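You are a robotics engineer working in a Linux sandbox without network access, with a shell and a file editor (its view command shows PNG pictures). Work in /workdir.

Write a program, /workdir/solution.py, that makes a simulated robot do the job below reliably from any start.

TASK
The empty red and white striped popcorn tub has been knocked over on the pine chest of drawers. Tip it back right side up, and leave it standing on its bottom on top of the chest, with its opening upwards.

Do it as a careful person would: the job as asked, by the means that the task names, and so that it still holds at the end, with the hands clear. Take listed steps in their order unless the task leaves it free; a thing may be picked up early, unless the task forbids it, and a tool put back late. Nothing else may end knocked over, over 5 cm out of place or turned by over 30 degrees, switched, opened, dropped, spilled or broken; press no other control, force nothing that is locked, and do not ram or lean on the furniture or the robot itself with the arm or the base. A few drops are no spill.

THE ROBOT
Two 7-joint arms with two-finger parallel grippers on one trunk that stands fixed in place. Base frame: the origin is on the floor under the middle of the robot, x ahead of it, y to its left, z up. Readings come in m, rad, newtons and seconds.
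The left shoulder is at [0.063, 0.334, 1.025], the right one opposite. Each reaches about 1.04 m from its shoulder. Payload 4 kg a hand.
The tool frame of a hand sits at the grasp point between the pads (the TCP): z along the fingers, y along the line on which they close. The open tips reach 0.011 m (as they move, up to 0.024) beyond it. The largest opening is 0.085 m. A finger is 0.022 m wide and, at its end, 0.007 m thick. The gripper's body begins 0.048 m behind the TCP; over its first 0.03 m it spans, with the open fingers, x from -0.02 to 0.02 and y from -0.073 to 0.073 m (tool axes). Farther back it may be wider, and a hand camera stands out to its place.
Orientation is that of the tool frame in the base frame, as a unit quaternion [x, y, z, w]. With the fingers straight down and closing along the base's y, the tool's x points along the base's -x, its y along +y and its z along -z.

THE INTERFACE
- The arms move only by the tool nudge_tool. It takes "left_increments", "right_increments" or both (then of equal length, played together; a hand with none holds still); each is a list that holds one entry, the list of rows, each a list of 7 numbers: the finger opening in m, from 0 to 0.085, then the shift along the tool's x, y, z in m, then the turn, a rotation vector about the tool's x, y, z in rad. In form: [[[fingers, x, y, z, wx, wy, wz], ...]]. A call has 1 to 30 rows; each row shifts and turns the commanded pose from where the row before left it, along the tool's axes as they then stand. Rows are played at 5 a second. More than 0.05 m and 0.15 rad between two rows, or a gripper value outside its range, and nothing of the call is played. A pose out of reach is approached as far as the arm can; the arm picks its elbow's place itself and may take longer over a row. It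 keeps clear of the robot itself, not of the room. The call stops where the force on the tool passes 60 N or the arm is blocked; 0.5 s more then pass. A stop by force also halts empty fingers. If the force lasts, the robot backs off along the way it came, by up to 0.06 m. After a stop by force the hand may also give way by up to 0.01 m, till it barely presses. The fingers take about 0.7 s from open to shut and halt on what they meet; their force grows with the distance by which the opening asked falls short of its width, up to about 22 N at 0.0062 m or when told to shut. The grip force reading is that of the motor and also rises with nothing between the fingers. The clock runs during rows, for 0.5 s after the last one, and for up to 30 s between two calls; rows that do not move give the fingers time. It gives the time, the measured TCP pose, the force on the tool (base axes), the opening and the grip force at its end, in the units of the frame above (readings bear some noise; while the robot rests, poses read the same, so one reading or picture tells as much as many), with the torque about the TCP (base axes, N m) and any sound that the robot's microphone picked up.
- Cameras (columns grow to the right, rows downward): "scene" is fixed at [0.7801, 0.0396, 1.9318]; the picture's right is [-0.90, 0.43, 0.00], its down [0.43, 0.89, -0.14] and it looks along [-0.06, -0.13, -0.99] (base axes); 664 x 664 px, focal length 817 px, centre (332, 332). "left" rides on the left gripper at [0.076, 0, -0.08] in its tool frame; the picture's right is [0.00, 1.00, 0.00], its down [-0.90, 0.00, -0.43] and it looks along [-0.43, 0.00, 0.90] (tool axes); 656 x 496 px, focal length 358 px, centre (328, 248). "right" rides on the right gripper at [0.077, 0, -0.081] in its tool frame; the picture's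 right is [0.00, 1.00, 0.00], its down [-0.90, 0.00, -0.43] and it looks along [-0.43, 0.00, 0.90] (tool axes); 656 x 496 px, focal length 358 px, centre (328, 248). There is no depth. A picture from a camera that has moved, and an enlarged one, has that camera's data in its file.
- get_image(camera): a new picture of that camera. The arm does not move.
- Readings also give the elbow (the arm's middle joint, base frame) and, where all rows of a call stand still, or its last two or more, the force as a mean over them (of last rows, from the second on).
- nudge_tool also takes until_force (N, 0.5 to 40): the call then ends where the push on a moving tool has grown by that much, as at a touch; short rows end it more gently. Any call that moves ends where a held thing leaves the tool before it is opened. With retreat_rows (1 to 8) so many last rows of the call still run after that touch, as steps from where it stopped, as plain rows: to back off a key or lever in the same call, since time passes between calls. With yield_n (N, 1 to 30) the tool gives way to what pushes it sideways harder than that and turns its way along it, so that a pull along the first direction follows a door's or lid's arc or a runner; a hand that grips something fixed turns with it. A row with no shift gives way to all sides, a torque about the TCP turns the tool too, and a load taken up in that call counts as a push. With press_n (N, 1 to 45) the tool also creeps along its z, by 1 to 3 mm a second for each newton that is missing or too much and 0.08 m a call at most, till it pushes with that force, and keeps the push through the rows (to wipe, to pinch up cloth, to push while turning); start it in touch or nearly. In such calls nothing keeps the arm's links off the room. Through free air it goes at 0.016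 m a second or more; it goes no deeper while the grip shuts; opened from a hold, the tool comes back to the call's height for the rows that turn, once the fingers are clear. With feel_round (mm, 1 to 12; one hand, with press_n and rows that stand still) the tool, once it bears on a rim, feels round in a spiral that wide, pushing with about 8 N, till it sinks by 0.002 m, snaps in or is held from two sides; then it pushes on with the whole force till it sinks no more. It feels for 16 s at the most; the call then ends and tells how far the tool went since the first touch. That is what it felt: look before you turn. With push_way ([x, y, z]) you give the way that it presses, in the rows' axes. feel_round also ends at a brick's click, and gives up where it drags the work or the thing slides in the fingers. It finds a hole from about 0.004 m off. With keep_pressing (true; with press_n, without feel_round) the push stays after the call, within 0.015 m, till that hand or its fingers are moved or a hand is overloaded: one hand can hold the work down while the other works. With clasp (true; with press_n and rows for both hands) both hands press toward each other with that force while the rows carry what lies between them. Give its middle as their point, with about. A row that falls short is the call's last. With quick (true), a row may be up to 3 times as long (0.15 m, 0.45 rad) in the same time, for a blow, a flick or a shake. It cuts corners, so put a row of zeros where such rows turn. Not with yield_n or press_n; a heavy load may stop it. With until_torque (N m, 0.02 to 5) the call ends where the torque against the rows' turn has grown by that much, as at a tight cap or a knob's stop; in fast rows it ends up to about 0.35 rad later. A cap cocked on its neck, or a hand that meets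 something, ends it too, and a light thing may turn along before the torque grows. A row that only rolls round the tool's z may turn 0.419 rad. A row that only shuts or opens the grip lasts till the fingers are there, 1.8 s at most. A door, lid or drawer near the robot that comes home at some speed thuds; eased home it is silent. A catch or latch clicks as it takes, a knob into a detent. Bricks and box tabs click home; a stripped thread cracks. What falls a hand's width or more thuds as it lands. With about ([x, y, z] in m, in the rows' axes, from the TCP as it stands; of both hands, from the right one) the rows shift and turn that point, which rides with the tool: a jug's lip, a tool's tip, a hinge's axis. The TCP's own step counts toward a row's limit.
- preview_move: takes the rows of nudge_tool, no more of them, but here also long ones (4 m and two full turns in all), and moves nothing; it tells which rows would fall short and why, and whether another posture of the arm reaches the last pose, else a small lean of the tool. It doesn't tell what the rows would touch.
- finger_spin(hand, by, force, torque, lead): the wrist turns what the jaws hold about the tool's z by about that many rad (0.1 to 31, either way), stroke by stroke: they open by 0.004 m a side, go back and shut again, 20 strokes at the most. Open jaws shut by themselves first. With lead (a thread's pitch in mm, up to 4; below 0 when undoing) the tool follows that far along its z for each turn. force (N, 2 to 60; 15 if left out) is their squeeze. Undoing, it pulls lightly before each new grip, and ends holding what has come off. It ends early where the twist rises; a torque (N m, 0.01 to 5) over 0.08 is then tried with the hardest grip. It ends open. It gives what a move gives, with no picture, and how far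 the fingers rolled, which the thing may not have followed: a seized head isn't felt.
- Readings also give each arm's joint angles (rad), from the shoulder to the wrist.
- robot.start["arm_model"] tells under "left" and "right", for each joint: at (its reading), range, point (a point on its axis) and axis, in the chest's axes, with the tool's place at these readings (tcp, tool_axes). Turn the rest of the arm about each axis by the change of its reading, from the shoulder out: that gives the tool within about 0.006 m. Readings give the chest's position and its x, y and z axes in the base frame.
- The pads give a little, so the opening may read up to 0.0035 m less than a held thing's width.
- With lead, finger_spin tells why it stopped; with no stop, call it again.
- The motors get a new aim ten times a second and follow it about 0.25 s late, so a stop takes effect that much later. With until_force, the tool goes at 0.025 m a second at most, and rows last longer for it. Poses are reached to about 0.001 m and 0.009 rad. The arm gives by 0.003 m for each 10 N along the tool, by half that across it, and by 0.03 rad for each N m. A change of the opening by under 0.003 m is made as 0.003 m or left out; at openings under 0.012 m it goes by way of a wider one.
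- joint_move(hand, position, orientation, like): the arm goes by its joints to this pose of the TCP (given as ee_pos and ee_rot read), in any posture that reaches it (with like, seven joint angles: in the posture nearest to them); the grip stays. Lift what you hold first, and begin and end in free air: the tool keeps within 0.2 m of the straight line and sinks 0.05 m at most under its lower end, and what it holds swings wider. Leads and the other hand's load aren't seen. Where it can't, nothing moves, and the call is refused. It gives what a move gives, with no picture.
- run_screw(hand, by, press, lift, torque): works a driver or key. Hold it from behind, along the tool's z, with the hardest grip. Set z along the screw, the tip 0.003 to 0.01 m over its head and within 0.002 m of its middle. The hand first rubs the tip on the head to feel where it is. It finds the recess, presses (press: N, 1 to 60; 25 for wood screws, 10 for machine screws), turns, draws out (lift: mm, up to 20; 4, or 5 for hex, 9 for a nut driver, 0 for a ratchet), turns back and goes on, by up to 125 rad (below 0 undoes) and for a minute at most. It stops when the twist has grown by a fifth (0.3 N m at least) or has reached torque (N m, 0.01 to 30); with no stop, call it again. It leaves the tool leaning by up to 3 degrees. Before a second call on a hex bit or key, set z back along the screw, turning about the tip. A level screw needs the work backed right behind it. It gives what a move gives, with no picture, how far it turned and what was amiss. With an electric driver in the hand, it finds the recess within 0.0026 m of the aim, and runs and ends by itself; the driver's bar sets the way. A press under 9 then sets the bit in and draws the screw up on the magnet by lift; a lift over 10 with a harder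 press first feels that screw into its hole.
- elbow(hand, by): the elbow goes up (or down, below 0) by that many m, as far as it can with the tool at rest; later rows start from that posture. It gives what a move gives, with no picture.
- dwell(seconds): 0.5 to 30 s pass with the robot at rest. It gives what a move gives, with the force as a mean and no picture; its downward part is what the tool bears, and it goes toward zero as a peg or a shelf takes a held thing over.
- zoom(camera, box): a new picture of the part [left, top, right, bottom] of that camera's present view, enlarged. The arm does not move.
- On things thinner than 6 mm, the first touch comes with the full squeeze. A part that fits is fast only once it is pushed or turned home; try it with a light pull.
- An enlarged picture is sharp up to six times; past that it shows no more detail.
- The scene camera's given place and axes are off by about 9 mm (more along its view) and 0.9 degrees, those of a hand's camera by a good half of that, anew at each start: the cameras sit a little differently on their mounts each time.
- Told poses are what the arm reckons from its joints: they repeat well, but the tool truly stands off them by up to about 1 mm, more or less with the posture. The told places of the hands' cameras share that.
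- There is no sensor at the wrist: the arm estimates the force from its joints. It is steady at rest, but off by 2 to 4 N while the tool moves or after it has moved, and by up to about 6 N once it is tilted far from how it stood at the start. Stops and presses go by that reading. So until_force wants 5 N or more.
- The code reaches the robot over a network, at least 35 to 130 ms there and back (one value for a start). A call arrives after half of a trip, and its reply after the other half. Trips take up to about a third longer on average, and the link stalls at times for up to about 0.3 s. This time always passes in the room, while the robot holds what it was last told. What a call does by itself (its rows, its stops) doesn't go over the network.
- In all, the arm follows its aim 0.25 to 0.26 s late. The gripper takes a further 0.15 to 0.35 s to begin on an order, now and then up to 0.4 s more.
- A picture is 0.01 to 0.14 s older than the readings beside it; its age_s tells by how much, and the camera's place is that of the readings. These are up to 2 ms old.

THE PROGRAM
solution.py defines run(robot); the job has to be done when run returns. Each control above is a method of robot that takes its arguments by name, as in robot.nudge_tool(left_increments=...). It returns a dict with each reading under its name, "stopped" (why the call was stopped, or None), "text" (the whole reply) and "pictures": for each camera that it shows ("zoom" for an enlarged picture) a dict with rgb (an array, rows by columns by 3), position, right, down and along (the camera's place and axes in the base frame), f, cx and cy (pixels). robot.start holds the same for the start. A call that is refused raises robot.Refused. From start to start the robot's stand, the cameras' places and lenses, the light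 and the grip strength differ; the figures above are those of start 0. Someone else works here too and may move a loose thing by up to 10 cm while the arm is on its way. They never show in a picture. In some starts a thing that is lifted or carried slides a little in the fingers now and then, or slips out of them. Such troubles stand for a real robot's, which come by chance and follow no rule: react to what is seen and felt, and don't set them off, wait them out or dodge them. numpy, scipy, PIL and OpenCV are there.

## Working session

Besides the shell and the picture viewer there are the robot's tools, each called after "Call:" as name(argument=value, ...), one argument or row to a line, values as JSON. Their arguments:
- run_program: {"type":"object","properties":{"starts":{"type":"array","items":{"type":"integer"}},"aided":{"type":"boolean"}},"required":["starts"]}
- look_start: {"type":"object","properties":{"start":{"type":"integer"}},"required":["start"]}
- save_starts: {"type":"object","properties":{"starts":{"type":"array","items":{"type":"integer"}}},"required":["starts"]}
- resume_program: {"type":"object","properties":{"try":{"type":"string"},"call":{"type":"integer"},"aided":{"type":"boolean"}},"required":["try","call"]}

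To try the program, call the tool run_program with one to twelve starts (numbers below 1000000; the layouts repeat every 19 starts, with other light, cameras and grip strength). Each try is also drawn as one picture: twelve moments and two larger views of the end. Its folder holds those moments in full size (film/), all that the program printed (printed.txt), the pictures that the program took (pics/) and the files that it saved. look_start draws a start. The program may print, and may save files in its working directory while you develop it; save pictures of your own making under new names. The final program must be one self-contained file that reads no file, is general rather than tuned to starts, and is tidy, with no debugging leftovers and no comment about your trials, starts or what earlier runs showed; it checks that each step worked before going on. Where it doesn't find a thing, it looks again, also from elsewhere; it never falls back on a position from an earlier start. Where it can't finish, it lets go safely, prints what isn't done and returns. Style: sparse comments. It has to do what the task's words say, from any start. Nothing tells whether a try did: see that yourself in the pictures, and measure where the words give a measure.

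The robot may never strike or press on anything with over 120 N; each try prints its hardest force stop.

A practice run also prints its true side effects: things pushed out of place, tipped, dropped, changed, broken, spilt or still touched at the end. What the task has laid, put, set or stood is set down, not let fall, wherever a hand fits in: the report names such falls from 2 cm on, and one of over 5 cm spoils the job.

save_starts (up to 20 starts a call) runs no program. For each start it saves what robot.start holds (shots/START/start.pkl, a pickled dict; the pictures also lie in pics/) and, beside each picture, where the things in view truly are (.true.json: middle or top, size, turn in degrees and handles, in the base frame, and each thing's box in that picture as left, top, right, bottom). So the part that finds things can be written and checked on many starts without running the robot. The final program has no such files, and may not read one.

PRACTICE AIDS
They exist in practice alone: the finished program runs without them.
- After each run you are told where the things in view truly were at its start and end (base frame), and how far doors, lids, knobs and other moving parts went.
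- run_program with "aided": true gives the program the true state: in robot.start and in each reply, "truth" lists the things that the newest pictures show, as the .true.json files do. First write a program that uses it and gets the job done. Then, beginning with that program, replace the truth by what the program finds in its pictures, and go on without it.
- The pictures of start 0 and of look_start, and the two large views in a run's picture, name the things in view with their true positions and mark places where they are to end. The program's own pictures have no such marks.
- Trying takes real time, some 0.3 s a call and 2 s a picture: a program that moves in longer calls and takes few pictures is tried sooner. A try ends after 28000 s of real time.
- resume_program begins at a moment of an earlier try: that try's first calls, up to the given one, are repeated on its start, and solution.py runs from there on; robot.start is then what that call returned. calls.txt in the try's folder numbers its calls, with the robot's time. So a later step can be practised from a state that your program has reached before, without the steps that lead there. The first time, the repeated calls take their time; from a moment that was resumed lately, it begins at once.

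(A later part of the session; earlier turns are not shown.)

View /workdir/v/z.png

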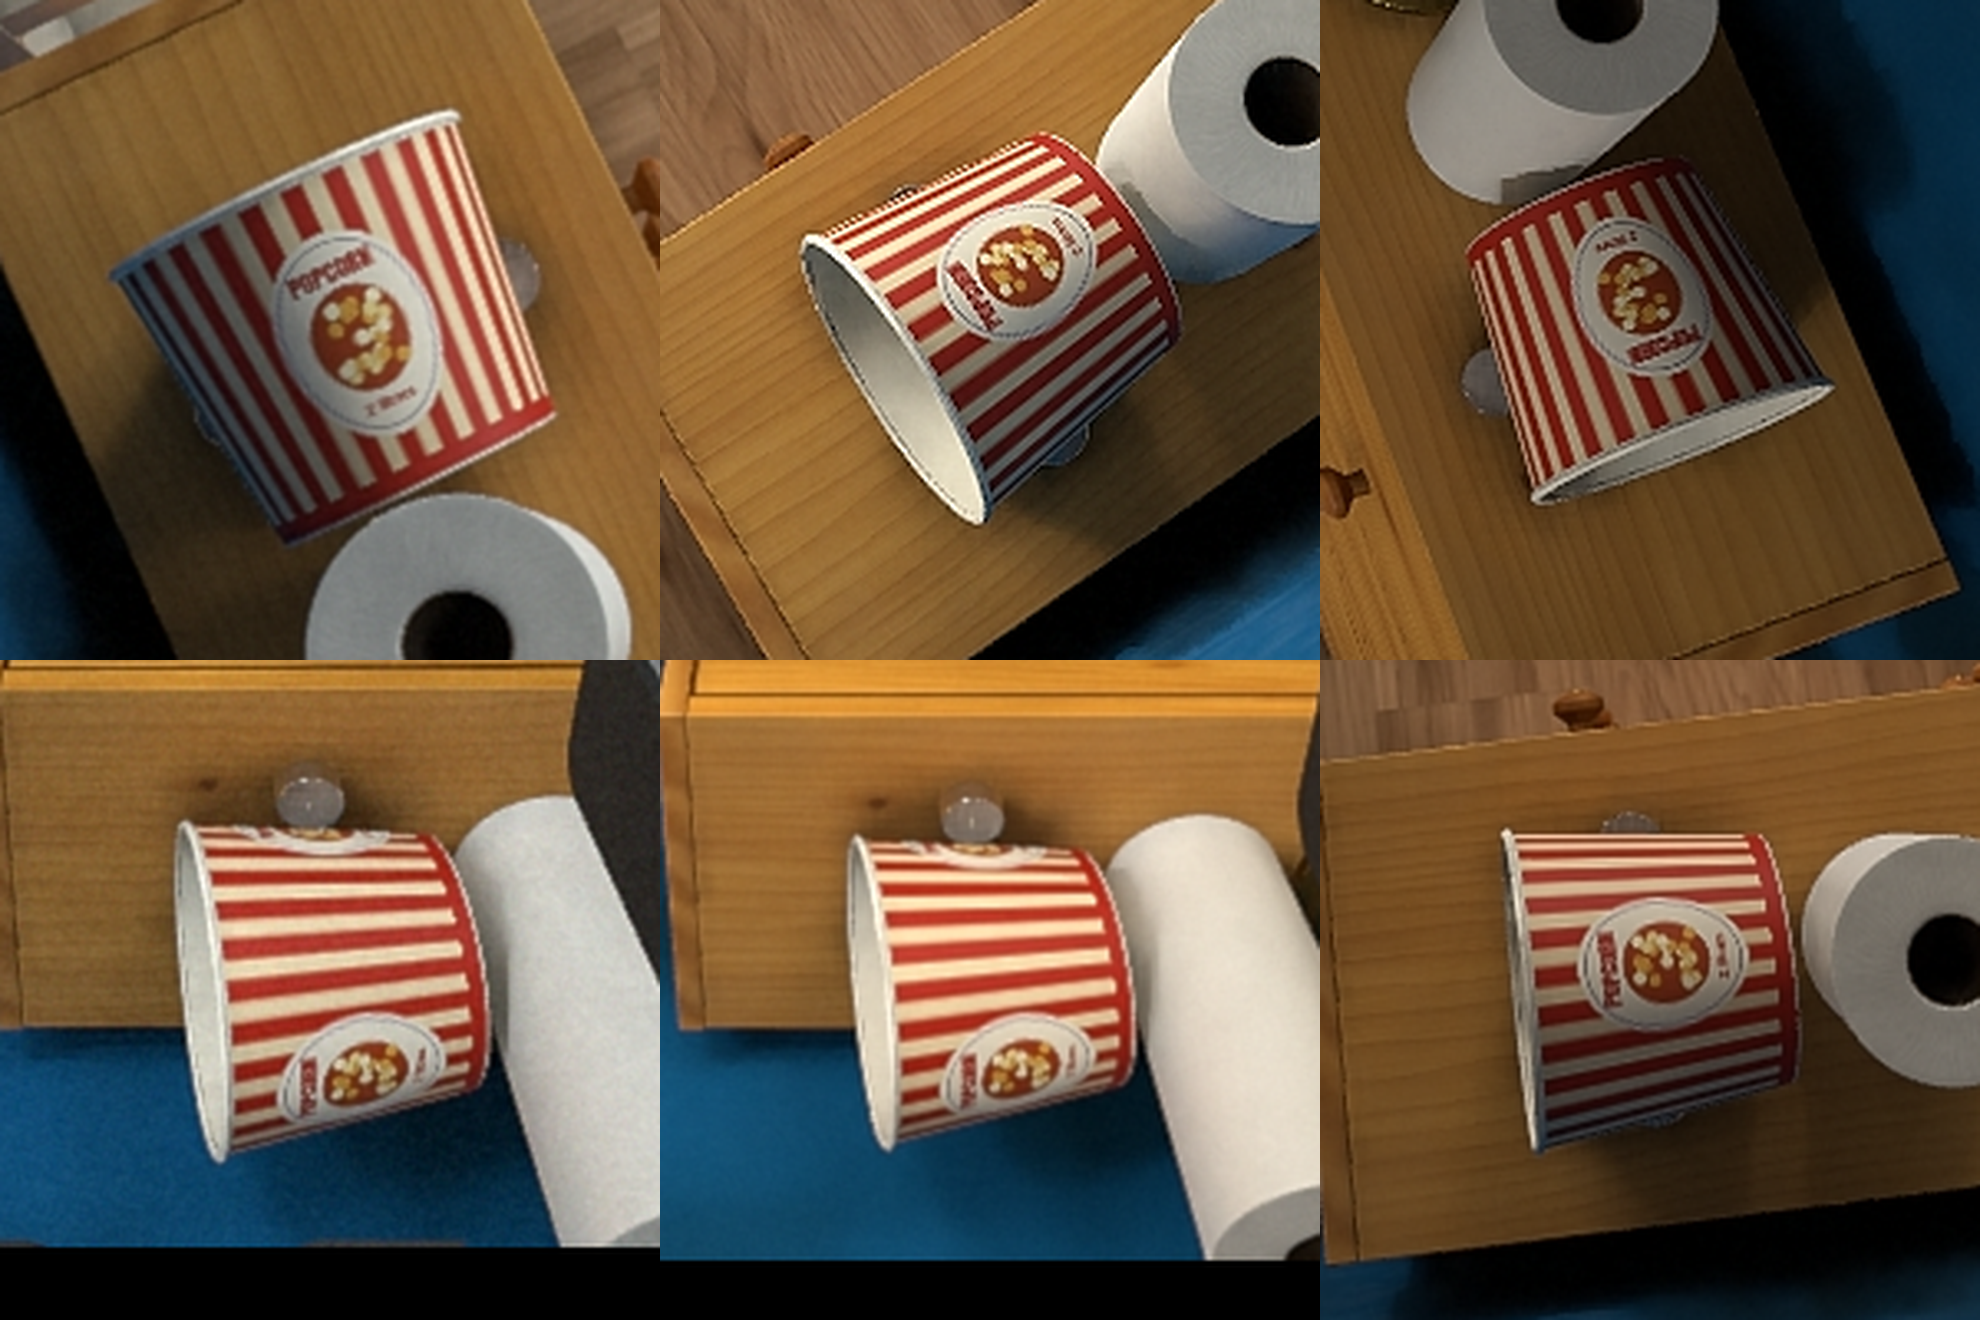

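```bash
cd /workdir; mkdir -p dev; cat > dev/common.py <<'EOF'
import numpy as np, pickle, math
from scipy.spatial.transform import Rotation as Rot
def unit(v):
    v=np.asarray(v,float); return v/np.linalg.norm(v)
CAM_AT=np.array([0.077,0,-0.081])
CAM_AX=np.array([[0,1,0],[-0.9026,0,-0.4305],[-0.4305,0,0.9026]])
def look_pose(eye,target,down):
    a=unit(np.subtract(target,eye)); d=unit(np.asarray(down,float)-a*np.dot(down,a)); r=np.cross(d,a)
    R=np.array([r,d,a]).T@CAM_AX
    R=Rot.from_matrix(R).as_matrix()
    return np.asarray(eye)-R@CAM_AT,R
class Bot:
    def __init__(s,robot): s.r=robot; s.last=robot.start; s.grip={'left':0.085,'right':0.085}
    def pose(s,h): return np.array(s.last[h+'_ee_pos']),Rot.from_quat(s.last[h+'_ee_rot']).as_matrix()
    def rows(s,h,poses,step=0.04,turn=0.12):
        p,R=s.pose(h); out=[]
        for q,Q in poses:
            w=Rot.from_matrix(R.T@Q).as_rotvec()
            n=max(1,math.ceil(np.linalg.norm(q-p)/step),math.ceil(np.linalg.norm(w)/turn))
            d=(q-p)/n; dR=Rot.from_rotvec(w/n).as_matrix()
            for i in range(n):
                out.append([s.grip[h],*(R.T@d).tolist(),*(w/n).tolist()]); R=R@dR
            p=q
        return out
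    def go(s,h,poses,step=0.04,turn=0.12,**kw):
        rows=s.rows(h,poses,step,turn)
        for i in range(0,len(rows),30):
            s.last=s.r.nudge_tool(**{h+'_increments':[rows[i:i+30]]},**kw)
            if s.last['stopped']: print('STOP',s.last['stopped']); break
        p,R=s.pose(h)
        print(h,'err',np.round(p-poses[-1][0],4),np.round(Rot.from_matrix(R.T@poses[-1][1]).magnitude(),3),'F',s.last[h+'_force'],'w',s.last[h+'_width'],s.last[h+'_grip_force'],'q',s.last[h+'_joint angles'],'t',s.last['clock'])
        return s.last
EOF
cat dev/common.py > solution.py; cat >> solution.py <<'EOF'
def run(robot):
    b=Bot(robot); shots=[]
    T=np.array([0.87,-0.127,0.769])
    for eye,tg in [([0.5,-0.15,1.1],T),([0.55,-0.15,0.95],T),([0.55,-0.05,0.80],T),([0.55,-0.3,0.80],T),([0.52,-0.42,0.9],T+[0,-0.1,0]),([0.45,-0.25,1.05],[0.87,-0.3,1.0]),([0.62,-0.2,0.80],T-[0,0,0.04]),([0.66,-0.19,1.0],T-[0,0.05,0.07])]:
        r=b.go('right',[look_pose(eye,tg,[0,0,1])])
        print(list(r['pictures']))
        g=robot.get_image(camera='right'); shots.append(g['pictures']['right'])
    print(r['text']); print(g['text']); print(g.get('truth'))
    b.go('left',[look_pose([0.45,0.15,1.0],T,[0,0,1])])
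    g=robot.get_image(camera='left'); shots.append(g['pictures']['left'])
    g=robot.get_image(camera='scene'); shots.append(g['pictures']['scene'])
    g=robot.zoom(camera='scene',box=[100,220,360,480]); shots.append(g['pictures']['zoom']); print({k:(v if k!='rgb' else v.shape) for k,v in shots[-1].items()})
    print(robot.preview_move(right_increments=[[[0.085,0,0,0.5,0,0,0]]]))
    pickle.dump(shots,open('survey.pkl','wb'))
EOF
```

```text
(no output)
```

Call:
run_program(
  starts=[0],
  aided=true,
)

```text
start 0: the program ran to its end; ended at 21 s after 21 calls; force stops 0; side effects: none; picture: runs/002_start0/film.png
truly, at the start (base frame, m): popcorn tub middle [0.87, -0.127, 0.769], turned -90.0 degrees; pine chest top top [0.872, -0.012, 0.697], turned -90.0 degrees
truly, at the end (base frame, m): popcorn tub middle [0.87, -0.127, 0.769], turned -90.0 degrees; tealight middle [0.805, -0.13, 0.705], turned -90.0 degrees; kitchen roll middle [0.87, 0.015, 0.812], turned -90.0 degrees; tealight middle [0.935, -0.13, 0.705], turned -90.0 degrees; lamp pull chain middle [0.868, 0.135, 0.954], slid to -0.0 (shut 0.0, open 0.02); maraca middle [0.834, -0.564, 0.999], turned -81.0 degrees; table lamp shade middle [0.872, 0.17, 1.117], turned to -0.0 degrees (shut 0.0, open 360.0); table lamp middle [0.872, 0.153, 0.935], turned -90.0 degrees; ceramic cactus ornament middle [0.835, -0.521, 0.71], turned -90.0 degrees; top chest drawer middle [0.822, -0.012, 0.563], slid to 0.0 (shut 0.0, open 0.19)
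truly, parts that move: lamp pull chain slides from 0 (shut) to 20 (open) mm: -0 at the start, -0 to -0 on the way, -0 at the end; table lamp shade turns from 0 (shut) to 360 (open) degrees: -0 at the start, -0 to -0 on the way, -0 at the end; top chest drawer slides from 0 (shut) to 190 (open) mm: 0 at the start, 0 to 0 on the way, 0 at the end
[ 0.     -0.0005  0.0006] 0.001 F [0.1, -2.8, -2.7] w 0.0851 0.1 q [-0.045, 0.309, -0.548, 2.014, 0.326, 0.18, 3.0] t 20.8
{'position': array([0.7801, 0.0396, 1.9318]), 'right': array([-0.9006,  0.4347,  0.    ]), 'down': array([ 0.4303,  0.8915, -0.1419]), 'along': array([-0.0617, -0.1278, -0.9899]), 'f': 2087.4, 'cx': 592.5, 'cy': 286.0, 'age_s': 0.054, 'rgb': (664, 664, 3)}
{'stopped': None, 'text': 'right hand would fall short: row 1 (row 1: joint 4 at its end (1 is at the shoulder); short by 0.112 m and 0.0 rad; no clear posture reaches the last pose from here; it does with the tool turned by [0.035, -0.524, 0.0] rad about the base axes)', 'right hand would fall short': 'row 1 (row 1: joint 4 at its end (1 is at the shoulder); short by 0.112 m and 0.0 rad; no clear posture reaches the last pose from here; it does with the tool turned by [0.035, -0.524, 0.0] rad about the base axes)', 'truth': [{'name': 'popcorn tub', 'centre': [0.87, -0.127, 0.769], 'size': [0.16, 0.156, 0.135], 'yaw': -90.0, 'tilt': 83, 'foot_top_z': [0.681, 0.856]}, {'name': 'tealight', 'centre': [0.805, -0.13, 0.705], 'size': [0.038, 0.038, 0.017], 'yaw': -90.0, 'tilt': 0, 'foot_top_z': [0.697, 0.714]}, {'name': 'kitchen roll', 'centre': [0.87, 0.015, 0.812], 'size': [0.112, 0.112, 0.23], 'yaw': -90.0, 'tilt': 0, 'foot_top_z': [0.697, 0.927]}, {'name': 'tealight', 'centre': [0.935, -0.13, 0.705], 'size': [0.038, 0.038, 0.017], 'yaw': -90.0, 'tilt': 0, 'foot_top_z':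 [0.697, 0.714]}, {'name': 'lamp pull chain', 'centre': [0.868, 0.135, 0.954], 'handles': [[0.868, 0.135, 0.91]], 'moves': 'slides', 'axis': [0.0, 0.0, -1.0], 'now': -0.0, 'shut_open': [0.0, 0.02]}, {'name': 'maraca', 'centre': [0.834, -0.564, 0.999], 'size': [0.201, 0.07, 0.067], 'yaw': -81.0, 'tilt': 10, 'foot_top_z': [0.949, 1.049]}, {'name': 'table lamp shade', 'centre': [0.872, 0.17, 1.117], 'moves': 'turns', 'axis': [0.0, -0.01, 1.0], 'pivot': [0.872, 0.171, 1.024], 'now': -0.0, 'shut_open': [0.0, 360.0]}, {'name': 'table lamp', 'centre': [0.872, 0.153, 0.935], 'size': [0.152, 0.152, 0.475], 'yaw': -90.0, 'tilt': 0, 'foot_top_z': [0.697, 1.172]}, {'name': 'ceramic cactus ornament', 'centre': [0.835, -0.521, 0.71], 'size': [0.1, 0.1, 0.086], 'yaw': -90.0, 'tilt': 0, 'foot_top_z': [0.667, 0.753]}, {'name': 'top chest drawer', 'centre': [0.822, -0.012, 0.563], 'handles': [[0.716, -0.156, 0.575], [0.716, 0.138, 0.575]], 'moves': 'slides', 'axis': [-1.0, 0.0, 0.0], 'now': 0.0, 'shut_open': [0.0, 0.19]}], 'pictures': {}}
```

```bash
cd /workdir; ls runs/002_start0 runs/002_start0/*/; cat runs/002_start0/printed.txt | cut -c1-400; cat runs/002_start0/calls.txt | cut -c1-200; cat > dev/sheet.py <<'EOF'
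import sys,glob
from PIL import Image,ImageDraw
def sheet(files,out,cols=3,w=656,h=496):
    rows=(len(files)+cols-1)//cols
    im=Image.new('RGB',(w*cols,h*rows))
    for j,f in enumerate(files):
        p=Image.open(f).convert('RGB') if isinstance(f,str) else Image.fromarray(f)
        s=min(w/p.width,h/p.height); p=p.resize((int(p.width*s),int(p.height*s)),Image.LANCZOS)
        ImageDraw.Draw(p).text((3,3),f[-28:] if isinstance(f,str) else str(j),fill=(255,255,0),font_size=16)
        im.paste(p,(w*(j%cols),h*(j//cols)))
    im.save(out)
if __name__=='__main__': sheet(sys.argv[3:],sys.argv[1],int(sys.argv[2]))
EOF
python3 -c "
import sys,pickle;sys.path.insert(0,'dev')
from sheet import *
s=pickle.load(open('runs/002_start0/survey.pkl','rb'))
sheet([x['rgb'] for x in s[:9]],'v/s.png')"
```

```text
runs/002_start0:
calls.txt
film
film.png
pics
printed.txt
solution.py
survey.pkl

runs/002_start0/film/:
00_0s.png
01_0s.png
02_5s.png
03_5s.png
04_11s.png
05_11s.png
06_18s.png
07_18s.png
08_21s.png
09_21s.png
10_21s.png
11_21s.png

runs/002_start0/pics/:
000_left.json
000_left.png
000_right.json
000_right.png
000_scene.json
000_scene.png
002_right.json
002_right.png
004_right.json
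004_right.png
007_right.json
007_right.png
009_right.json
009_right.png
011_right.json
011_right.png
014_right.json
014_right.png
016_right.json
016_right.png
019_right.json
019_right.png
021_left.json
021_left.png
022_scene.json
022_scene.png
023_zoom.json
023_zoom.png
right err [-0.0001  0.0003 -0.0006] 0.005 F [-1.0, 1.5, -1.9] w 0.0851 0.0 q [-0.202, 0.567, -1.028, 1.415, 0.778, 1.15, 2.293] t 1.9
[]
right err [-0.0006  0.0008  0.0009] 0.002 F [-2.3, 2.5, -0.4] w 0.0851 0.0 q [-0.077, 0.67, -0.74, 1.714, 1.276, 0.651, 1.819] t 3.4
[]
right err [ 0.0005 -0.0006  0.0008] 0.004 F [-2.0, 2.9, -2.9] w 0.0851 0.0 q [0.421, 1.028, -0.515, 1.785, 2.016, 1.211, 0.611] t 5.5
[]
right err [ 0.0003 -0.0001 -0.0002] 0.007 F [-1.6, 3.4, -3.2] w 0.0851 0.1 q [-0.808, 1.262, -1.035, 2.138, 3.058, 0.627, 1.243] t 7.8
[]
right err [0.0004 0.     0.0004] 0.005 F [-0.5, 2.3, -1.9] w 0.0851 0.1 q [-0.986, 0.784, -0.92, 2.009, 2.599, -0.024, 1.454] t 9.5
[]
right err [-0.001  -0.     -0.0003] 0.006 F [-1.5, 1.6, -2.3] w 0.0851 0.0 q [-0.642, 0.166, -1.129, 2.213, 1.765, 0.597, 1.124] t 11.4
[]
right err [ 0.001  -0.0009  0.001 ] 0.003 F [-1.6, 2.2, -1.5] w 0.0851 0.1 q [-0.3, 1.096, -0.834, 1.819, 2.485, 0.644, 1.194] t 14.6
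[]
right err [-0.0003 -0.     -0.0013] 0.005 F [-0.2, -0.6, -1.9] w 0.0851 0.2 q [-0.01, 1.059, -0.838, 0.709, 0.773, 1.415, 2.707] t 17.9
[]
clock: 17.9
left_ee_pos: [0.3538, 0.1272, 1.2119]
left_ee_rot: [0.0, 1.0, 0.0, 0.0]
left_force: [1.6, -0.4, -1.3]
left_wrist_torque: [-0.13, 0.32, 0.02]
left_width: 0.0851
left_grip_force: 0.0
left_joint angles: [0.642, 0.124, 0.052, 1.192, -0.007, 1.826, 2.548]
left_elbow: [0.105, 0.3031, 1.4421]
right_ee_pos: [0.7488, -0.1845, 0.9314]
right_ee_rot: [-0.032, 0.996, 0.004, 0.081]
right_force: [-0.2, -0.6, -1.9]
right_wrist_torque: [0.15, -0.08, 0.0]
right_width: 0.0851
right_grip_force: 0.2
right_joint angles: [-0.01, 1.059, -0.838, 0.709, 0.773, 1.415, 2.707]
right_elbow: [0.424, -0.3421, 1.235]
right joints allow a turn about the tool's z of: [6.109, -0.349]
chest position: [-0.0003, -0.0001, 1.0246]
chest axes: [[1.0, 0.0, -0.0001], [0.0, 1.0, 0.0], [0.0001, 0.0, 1.0]]
taken
[{'name': 'popcorn tub', 'centre': [0.87, -0.127, 0.769], 'size': [0.16, 0.156, 0.135], 'yaw': -90.0, 'tilt': 83, 'foot_top_z': [0.681, 0.856]}, {'name': 'tealight', 'centre': [0.805, -0.13, 0.705], 'size': [0.038, 0.038, 0.017], 'yaw': -90.0, 'tilt': 0, 'foot_top_z': [0.697, 0.714]}, {'name': 'kitchen roll', 'centre': [0.87, 0.015, 0.812], 'size': [0.112, 0.112, 0.23], 'yaw': -90.0, 'tilt': 0, 'f
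left err [ 0.     -0.0005  0.0006] 0.001 F [0.1, -2.8, -2.7] w 0.0851 0.1 q [-0.045, 0.309, -0.548, 2.014, 0.326, 0.18, 3.0] t 20.8
{'position': array([0.7801, 0.0396, 1.9318]), 'right': array([-0.9006,  0.4347,  0.    ]), 'down': array([ 0.4303,  0.8915, -0.1419]), 'along': array([-0.0617, -0.1278, -0.9899]), 'f': 2087.4, 'cx': 592.5, 'cy': 286.0, 'age_s': 0.054, 'rgb': (664, 664, 3)}
{'stopped': None, 'text': 'right hand would fall short: row 1 (row 1: joint 4 at its end (1 is at the shoulder); short by 0.112 m and 0.0 rad; no clear posture reaches the last pose from here; it does with the tool turned by [0.035, -0.524, 0.0] rad about the base axes)', 'right hand would fall short': 'row 1 (row 1: joint 4 at its end (1 is at the shoulder); short by 0.112 m and 0.0 rad; no clear
1 1.9 s nudge_tool
2 2.0 s get_image
3 3.4 s nudge_tool
4 3.5 s get_image
5 5.5 s nudge_tool
6 5.5 s get_image
7 7.8 s nudge_tool
8 7.9 s get_image
9 9.5 s nudge_tool
10 9.5 s get_image
11 11.4 s nudge_tool
12 11.4 s get_image
13 14.6 s nudge_tool
14 14.6 s get_image
15 17.9 s nudge_tool
16 17.9 s get_image
17 20.8 s nudge_tool
18 20.9 s get_image
19 21.0 s get_image
20 21.1 s zoom
21 21.1 s preview_move
```

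View /workdir/v/s.png

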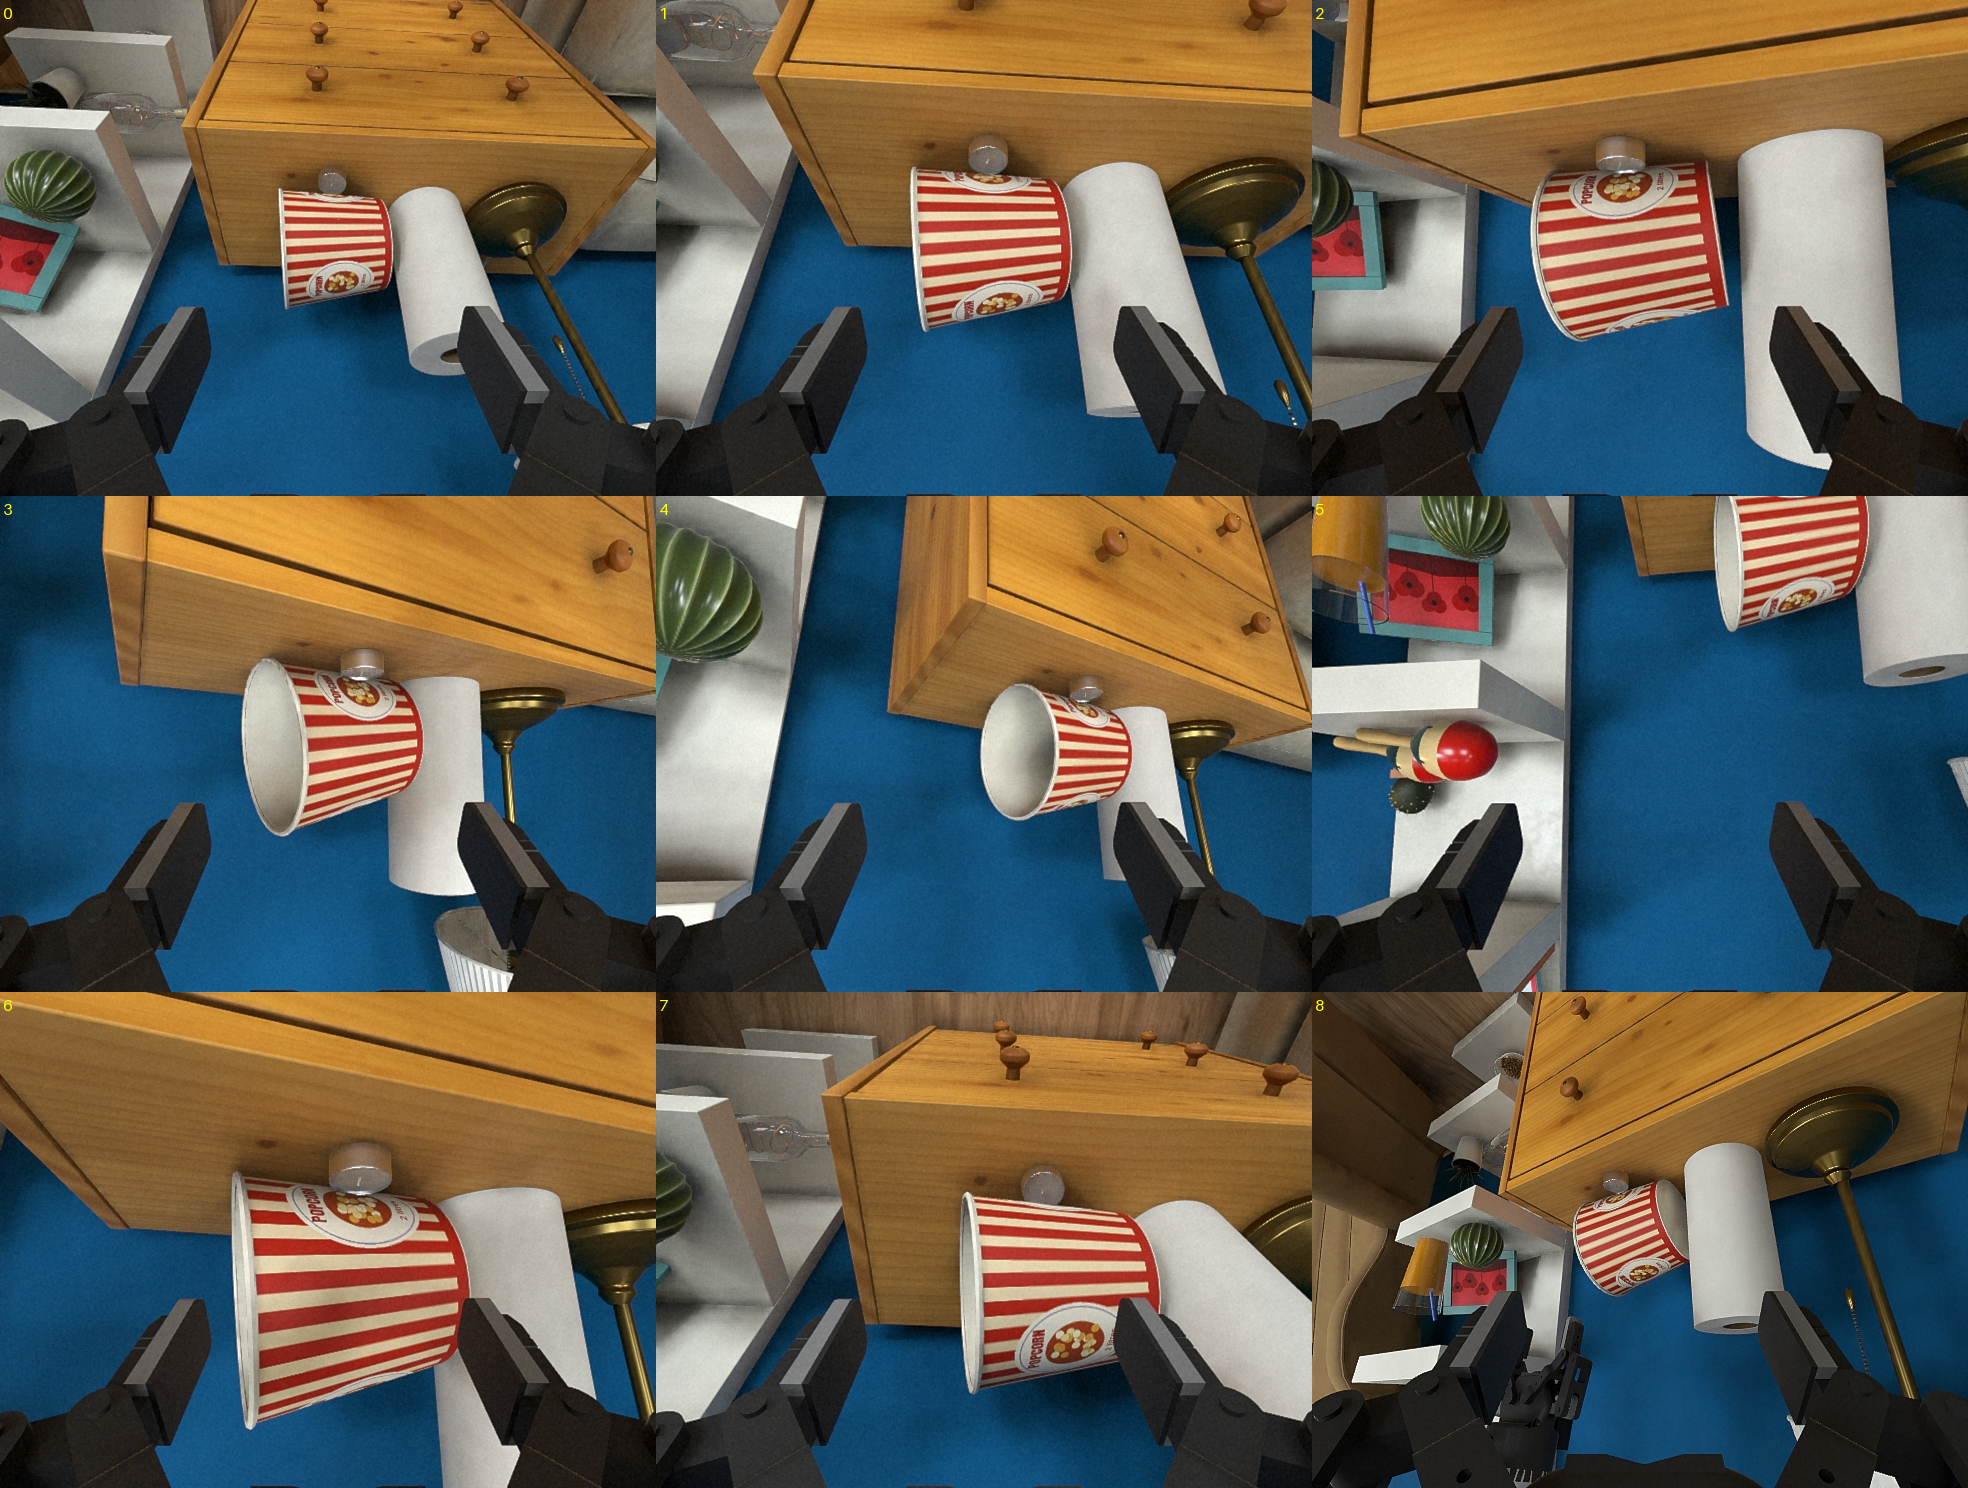

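View /workdir/runs/002_start0/film.png

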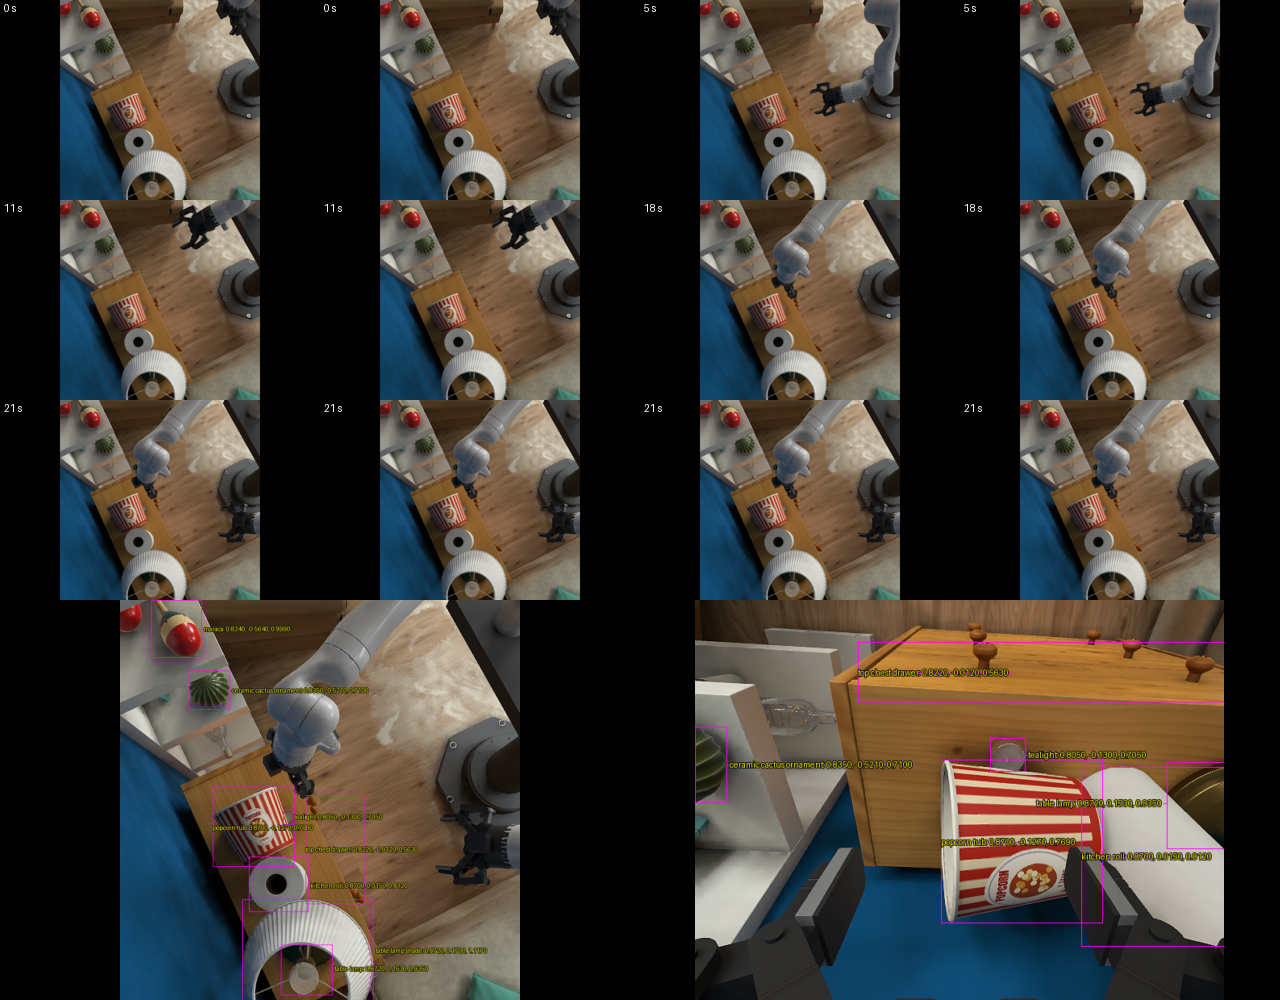

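```bash
cd /workdir; cat > dev/m1.py <<'EOF'
import pickle,numpy as np
s=pickle.load(open('runs/002_start0/survey.pkl','rb'))
def ray(p,u,v): 
    return p['along']+p['right']*(u-p['cx'])/p['f']+p['down']*(v-p['cy'])/p['f']
def onz(p,u,v,z):
    d=ray(p,u,v); return p['position']+d*(z-p['position'][2])/d[2]
print('shelf corner',onz(s[0],100,130,0.667),onz(s[0],153,247,0.667))
print('chest corners',onz(s[7],176,105,.697),onz(s[7],207,330,.697))
print(onz(s[0],187,127,.697),onz(s[0],219,265,.697),onz(s[0],655,149,.697))
EOF
python3 dev/m1.py
cat dev/common.py > solution.py; cat >> solution.py <<'EOF'
def tub(r):
    for t in r['truth']:
        if t['name']=='popcorn tub': return t
def run(robot):
    b=Bot(robot); shots=[]
    def snap(tag,cams=('right','left')):
        for c in cams:
            g=robot.get_image(camera=c); shots.append(g['pictures'][c])
        print(tag,tub(g),[(t['name'],t['centre']) for t in g['truth'] if t['name'] in('tealight','kitchen roll')]); return g
    t=tub(robot.start); print(t); c=np.array(t['centre'])
    b.go('left',[look_pose([0.5,c[1]+0.15,0.95],c+[0,-0.04,0],[0,0,1])])
    b.go('right',[look_pose([c[0]-0.3,c[1]-0.2,1.0],c,[0,0,1])])
    t=tub(snap('look')); c=np.array(t['centre'])
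    tl=np.radians(t['tilt']); yw=np.radians(t['yaw'])
    a=np.array([np.sin(tl)*np.cos(yw),np.sin(tl)*np.sin(yw),np.cos(tl)])
    u=unit([0,0,1]-a*a[2]); sl=0.1; B=np.radians(45); d=0.011
    n=u*np.cos(sl)-a*np.sin(sl); g=-(a*np.cos(sl)+u*np.sin(sl)); tt=np.cross(u,a)
    z=g*np.cos(B)+tt*np.sin(B); R=np.array([np.cross(n,z),n,z]).T
    p=c+0.0675*a+0.076*u+d*g+0.002*n
    b.grip['right']=0.05
    b.go('right',[(p-0.09*z-0.01*g,R)])
    t=tub(snap('pre'))
    if np.linalg.norm(t['centre']-c)>0.005: print('MOVED'); snap('s',('scene',)); pickle.dump(shots,open('shots.pkl','wb')); return
    b.go('right',[(p,R)],step=0.015)
    snap('at')
    b.grip['right']=0.0
    b.go('right',[(p,R)]); print(b.last['text'])
    snap('gripped')
    ax=unit(np.cross(a,[0,0,1]))
    c1=np.array([c[0],c[1]-0.083,0.697+0.0675]); poses=[]
    for s in np.linspace(0,1,11):
        Q=Rot.from_rotvec([0,0,0.3*s]).as_matrix()@Rot.from_rotvec(ax*tl*s).as_matrix()
        th=tl*(1-s); h=0.0675*np.cos(th)+0.0625*np.sin(th)
        cc=c+(c1-c)*(0.2+0.8*s); cc[2]=0.697+h+0.028
        poses.append((cc+Q@(p-c),Q@R))
    for i,j in((0,1),(1,6),(6,11)):
        b.go('right',poses[i:j],step=0.02,turn=0.08); print(b.last['text'][:80]); snap('carry')
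    q,Q=poses[-1]
    b.go('right',[(q-[0,0,0.036],Q)],step=0.004,until_force=5); print(b.last['text']); snap('down')
    q,Q=b.pose('right')
    b.grip['right']=0.045; b.go('right',[(q,Q)]); snap('open')
    b.go('right',[(q-0.09*Q[:,2]+[0,0,0.02],Q)],step=0.02); snap('end')
    pickle.dump(shots,open('shots.pkl','wb'))
EOF
```

```text
shelf corner [ 0.76643523 -0.43436012  0.667     ] [ 0.99851617 -0.4348534   0.667     ]
chest corners [ 0.7373985  -0.30536889  0.697     ] [ 1.00058102 -0.31389573  0.697     ]
[ 0.73754742 -0.30660438  0.697     ] [ 1.00591466 -0.31230396  0.697     ] [0.73352801 0.28804012 0.697     ]
```

Call:
run_program(
  starts=[0],
  aided=true,
)

```text
start 0: the program ran to its end; ended at 27 s after 31 calls; force stops 0; side effects: none; picture: runs/003_start0/film.png
truly, at the start (base frame, m): popcorn tub middle [0.87, -0.127, 0.769], turned -90.0 degrees; pine chest top top [0.872, -0.012, 0.697], turned -90.0 degrees
truly, at the end (base frame, m): popcorn tub middle [0.869, -0.209, 0.765], turned -74.0 degrees; pine chest top top [0.872, -0.012, 0.697], turned -90.0 degrees; tealight middle [0.805, -0.13, 0.705], turned -90.0 degrees; kitchen roll middle [0.87, 0.015, 0.812], turned -90.0 degrees; tealight middle [0.935, -0.13, 0.705], turned -90.0 degrees; table lamp middle [0.872, 0.153, 0.935], turned -90.0 degrees; top chest drawer middle [0.822, -0.012, 0.563], slid to 0.0 (shut 0.0, open 0.19); table lamp shade middle [0.872, 0.17, 1.117], turned to -0.0 degrees (shut 0.0, open 360.0); maraca middle [0.834, -0.564, 0.999], turned -81.0 degrees; ceramic cactus ornament middle [0.835, -0.521, 0.71], turned -90.0 degrees
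truly, parts that move: lamp pull chain slides from 0 (shut) to 20 (open) mm: -0 at the start, -0 to -0 on the way, -0 at the end; table lamp shade turns from 0 (shut) to 360 (open) degrees: -0 at the start, -0 to -0 on the way, -0 at the end; top chest drawer slides from 0 (shut) to 190 (open) mm: 0 at the start, 0 to 0 on the way, 0 at the end
 'size': [0.16, 0.156, 0.135], 'yaw': -72.0, 'tilt': 1, 'foot_top_z': [0.719, 0.858]} [('tealight', [0.805, -0.13, 0.705]), ('kitchen roll', [0.87, 0.015, 0.812]), ('tealight', [0.935, -0.13, 0.705])]
STOP stopped in row 9 (right hand): the force on the tool changed by as much as was asked; the commanded pose now lies on the row's line, as far along as the tool got
right err [0.0002 0.001  0.0099] 0.01 F [-3.0, 1.9, -1.8] w 0.0076 21.3 q [0.065, 1.054, -0.396, 1.279, 1.56, 0.293, 1.93] t 22.0
clock: 22.0
left_ee_pos: [0.5987, -0.0278, 0.9392]
left_ee_rot: [0.22, 0.911, -0.081, 0.34]
left_force: [1.1, -2.2, -3.1]
left_wrist_torque: [0.08, -0.16, 0.29]
left_width: 0.0851
left_grip_force: 0.1
left_joint angles: [0.724, 0.536, 0.127, 1.784, 0.342, 0.127, 2.655]
left_elbow: [0.2251, 0.1909, 1.3861]
right_ee_pos: [0.8475, -0.1355, 0.8228]
right_ee_rot: [-0.156, 0.909, 0.007, 0.387]
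right_force: [-3.0, 1.9, -1.8]
right_wrist_torque: [-0.07, -0.68, -0.16]
right_width: 0.0076
right_grip_force: 21.3
right_joint angles: [0.065, 1.054, -0.396, 1.279, 1.56, 0.293, 1.93]
right_elbow: [0.424, -0.3129, 1.234]
right joints allow a turn about the tool's z of: [6.283, -1.047]
chest position: [-0.0003, -0.0001, 1.0246]
chest axes: [[1.0, 0.0, 0.0], [0.0, 1.0, 0.0], [0.0, 0.0, 1.0]]
stopped in row 9 (right hand): the force on the tool changed by as much as was asked; the commanded pose now lies on the row's line, as far along as the tool got
down {'name': 'popcorn tub', 'centre': [0.87, -0.208, 0.766], 'size': [0.16, 0.156, 0.135], 'yaw': -72.0, 'tilt': 1, 'foot_top_z': [0.696, 0.835]} [('tealight', [0.805, -0.13, 0.705]), ('tealight', [0.935, -0.13, 0.705]), ('kitchen roll', [0.87, 0.015, 0.812])]
right err [-0.0001 -0.0011  0.0012] 0.008 F [-1.6, 2.6, -2.8] w 0.0449 0.1 q [0.052, 1.056, -0.415, 1.276, 1.522, 0.3, 1.977] t 24.2
open {'name': 'popcorn tub', 'centre': [0.869, -0.209, 0.765], 'size': [0.16, 0.156, 0.135], 'yaw': -74.0, 'tilt': 0, 'foot_top_z': [0.697, 0.832]} [('tealight', [0.805, -0.13, 0.705]), ('tealight', [0.935, -0.13, 0.705]), ('kitchen roll', [0.87, 0.015, 0.812])]
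right err [-0.001   0.0001 -0.0006] 0.008 F [-1.0, 2.5, -2.5] w 0.0449 0.1 q [0.017, 0.812, -0.429, 1.522, 1.511, 0.302, 1.913] t 26.4
end {'name': 'popcorn tub', 'centre': [0.869, -0.209, 0.765], 'size': [0.16, 0.156, 0.135], 'yaw': -74.0, 'tilt': 0, 'foot_top_z': [0.697, 0.832]} [('tealight', [0.805, -0.13, 0.705]), ('kitchen roll', [0.87, 0.015, 0.812]), ('tealight', [0.935, -0.13, 0.705])]
```

```bash
cd /workdir; grep -E "^(right err|left err|look|pre|at|grip|carry|down|open|end|STOP)" runs/003_start0/printed.txt | cut -c1-190; python3 -c "
import sys,pickle;sys.path.insert(0,'dev')
from sheet import *
s=pickle.load(open('runs/003_start0/shots.pkl','rb'))
sheet([x['rgb'] for x in s],'v/s.png',4,492,372)"
```

```text
left err [-0.0001 -0.0001 -0.0001] 0.004 F [1.2, -2.9, -3.5] w 0.0851 0.0 q [0.723, 0.536, 0.126, 1.78, 0.34, 0.131, 2.658] t 2.6
right err [-0.0002  0.0011  0.0002] 0.003 F [-0.9, 1.6, -1.6] w 0.0851 0.0 q [-0.752, 0.895, -1.337, 1.604, 0.963, 0.813, 2.997] t 4.8
look {'name': 'popcorn tub', 'centre': [0.87, -0.127, 0.769], 'size': [0.16, 0.156, 0.135], 'yaw': -90.0, 'tilt': 83, 'foot_top_z': [0.681, 0.856]} [('kitchen roll', [0.87, 0.015, 0.812]), (
right err [ 0.0001 -0.0008 -0.0008] 0.004 F [1.0, 5.1, -2.2] w 0.0504 0.0 q [-0.826, 1.82, -1.552, 1.429, 0.85, 0.188, 2.709] t 8.3
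pre {'name': 'popcorn tub', 'centre': [0.87, -0.127, 0.769], 'size': [0.16, 0.156, 0.135], 'yaw': -90.0, 'tilt': 83, 'foot_top_z': [0.681, 0.856]} [('tealight', [0.805, -0.13, 0.705]), ('kit
right err [-0.0004  0.0001  0.0004] 0.004 F [0.9, 4.3, -2.8] w 0.0504 0.0 q [-0.585, 1.857, -1.632, 1.189, 0.864, 0.202, 2.742] t 10.6
at {'name': 'popcorn tub', 'centre': [0.87, -0.127, 0.769], 'size': [0.16, 0.156, 0.135], 'yaw': -90.0, 'tilt': 83, 'foot_top_z': [0.681, 0.856]} [('tealight', [0.805, -0.13, 0.705]), ('kitc
right err [-0.0003  0.0001 -0.0005] 0.006 F [0.3, 3.6, -2.8] w 0.0076 22.1 q [-0.585, 1.871, -1.646, 1.187, 0.869, 0.204, 2.758] t 12.0
gripped {'name': 'popcorn tub', 'centre': [0.87, -0.126, 0.771], 'size': [0.16, 0.156, 0.135], 'yaw': -76.0, 'tilt': 83, 'foot_top_z': [0.681, 0.86]} [('tealight', [0.805, -0.13, 0.705]), ('
right err [ 0.0009 -0.0001  0.0004] 0.005 F [0.6, 2.8, -3.4] w 0.0076 21.5 q [-0.611, 1.817, -1.642, 1.196, 0.85, 0.236, 2.719] t 13.2
carry {'name': 'popcorn tub', 'centre': [0.87, -0.142, 0.798], 'size': [0.16, 0.156, 0.135], 'yaw': -82.0, 'tilt': 83, 'foot_top_z': [0.71, 0.887]} [('tealight', [0.805, -0.13, 0.705]), ('ki
right err [-0.0003 -0.0004  0.0009] 0.006 F [-0.1, 3.7, -2.6] w 0.0076 22.0 q [-0.412, 1.265, -1.154, 1.155, 0.991, 0.382, 2.496] t 15.9
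carry {'name': 'popcorn tub', 'centre': [0.87, -0.175, 0.818], 'size': [0.16, 0.156, 0.135], 'yaw': -80.0, 'tilt': 41, 'foot_top_z': [0.714, 0.922]} [('kitchen roll', [0.87, 0.015, 0.812]), 
right err [ 0.0003  0.0002 -0.002 ] 0.005 F [-2.1, 1.9, -2.6] w 0.0076 22.4 q [0.021, 1.033, -0.482, 1.265, 1.44, 0.347, 2.096] t 19.4
carry {'name': 'popcorn tub', 'centre': [0.869, -0.208, 0.789], 'size': [0.16, 0.156, 0.135], 'yaw': -72.0, 'tilt': 1, 'foot_top_z': [0.719, 0.858]} [('tealight', [0.805, -0.13, 0.705]), ('k
STOP stopped in row 9 (right hand): the force on the tool changed by as much as was asked; the commanded pose now lies on the row's line, as far along as the tool got
right err [0.0002 0.001  0.0099] 0.01 F [-3.0, 1.9, -1.8] w 0.0076 21.3 q [0.065, 1.054, -0.396, 1.279, 1.56, 0.293, 1.93] t 22.0
down {'name': 'popcorn tub', 'centre': [0.87, -0.208, 0.766], 'size': [0.16, 0.156, 0.135], 'yaw': -72.0, 'tilt': 1, 'foot_top_z': [0.696, 0.835]} [('tealight', [0.805, -0.13, 0.705]), ('tea
right err [-0.0001 -0.0011  0.0012] 0.008 F [-1.6, 2.6, -2.8] w 0.0449 0.1 q [0.052, 1.056, -0.415, 1.276, 1.522, 0.3, 1.977] t 24.2
open {'name': 'popcorn tub', 'centre': [0.869, -0.209, 0.765], 'size': [0.16, 0.156, 0.135], 'yaw': -74.0, 'tilt': 0, 'foot_top_z': [0.697, 0.832]} [('tealight', [0.805, -0.13, 0.705]), ('te
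right err [-0.001   0.0001 -0.0006] 0.008 F [-1.0, 2.5, -2.5] w 0.0449 0.1 q [0.017, 0.812, -0.429, 1.522, 1.511, 0.302, 1.913] t 26.4
end {'name': 'popcorn tub', 'centre': [0.869, -0.209, 0.765], 'size': [0.16, 0.156, 0.135], 'yaw': -74.0, 'tilt': 0, 'foot_top_z': [0.697, 0.832]} [('tealight', [0.805, -0.13, 0.705]), ('kit
```

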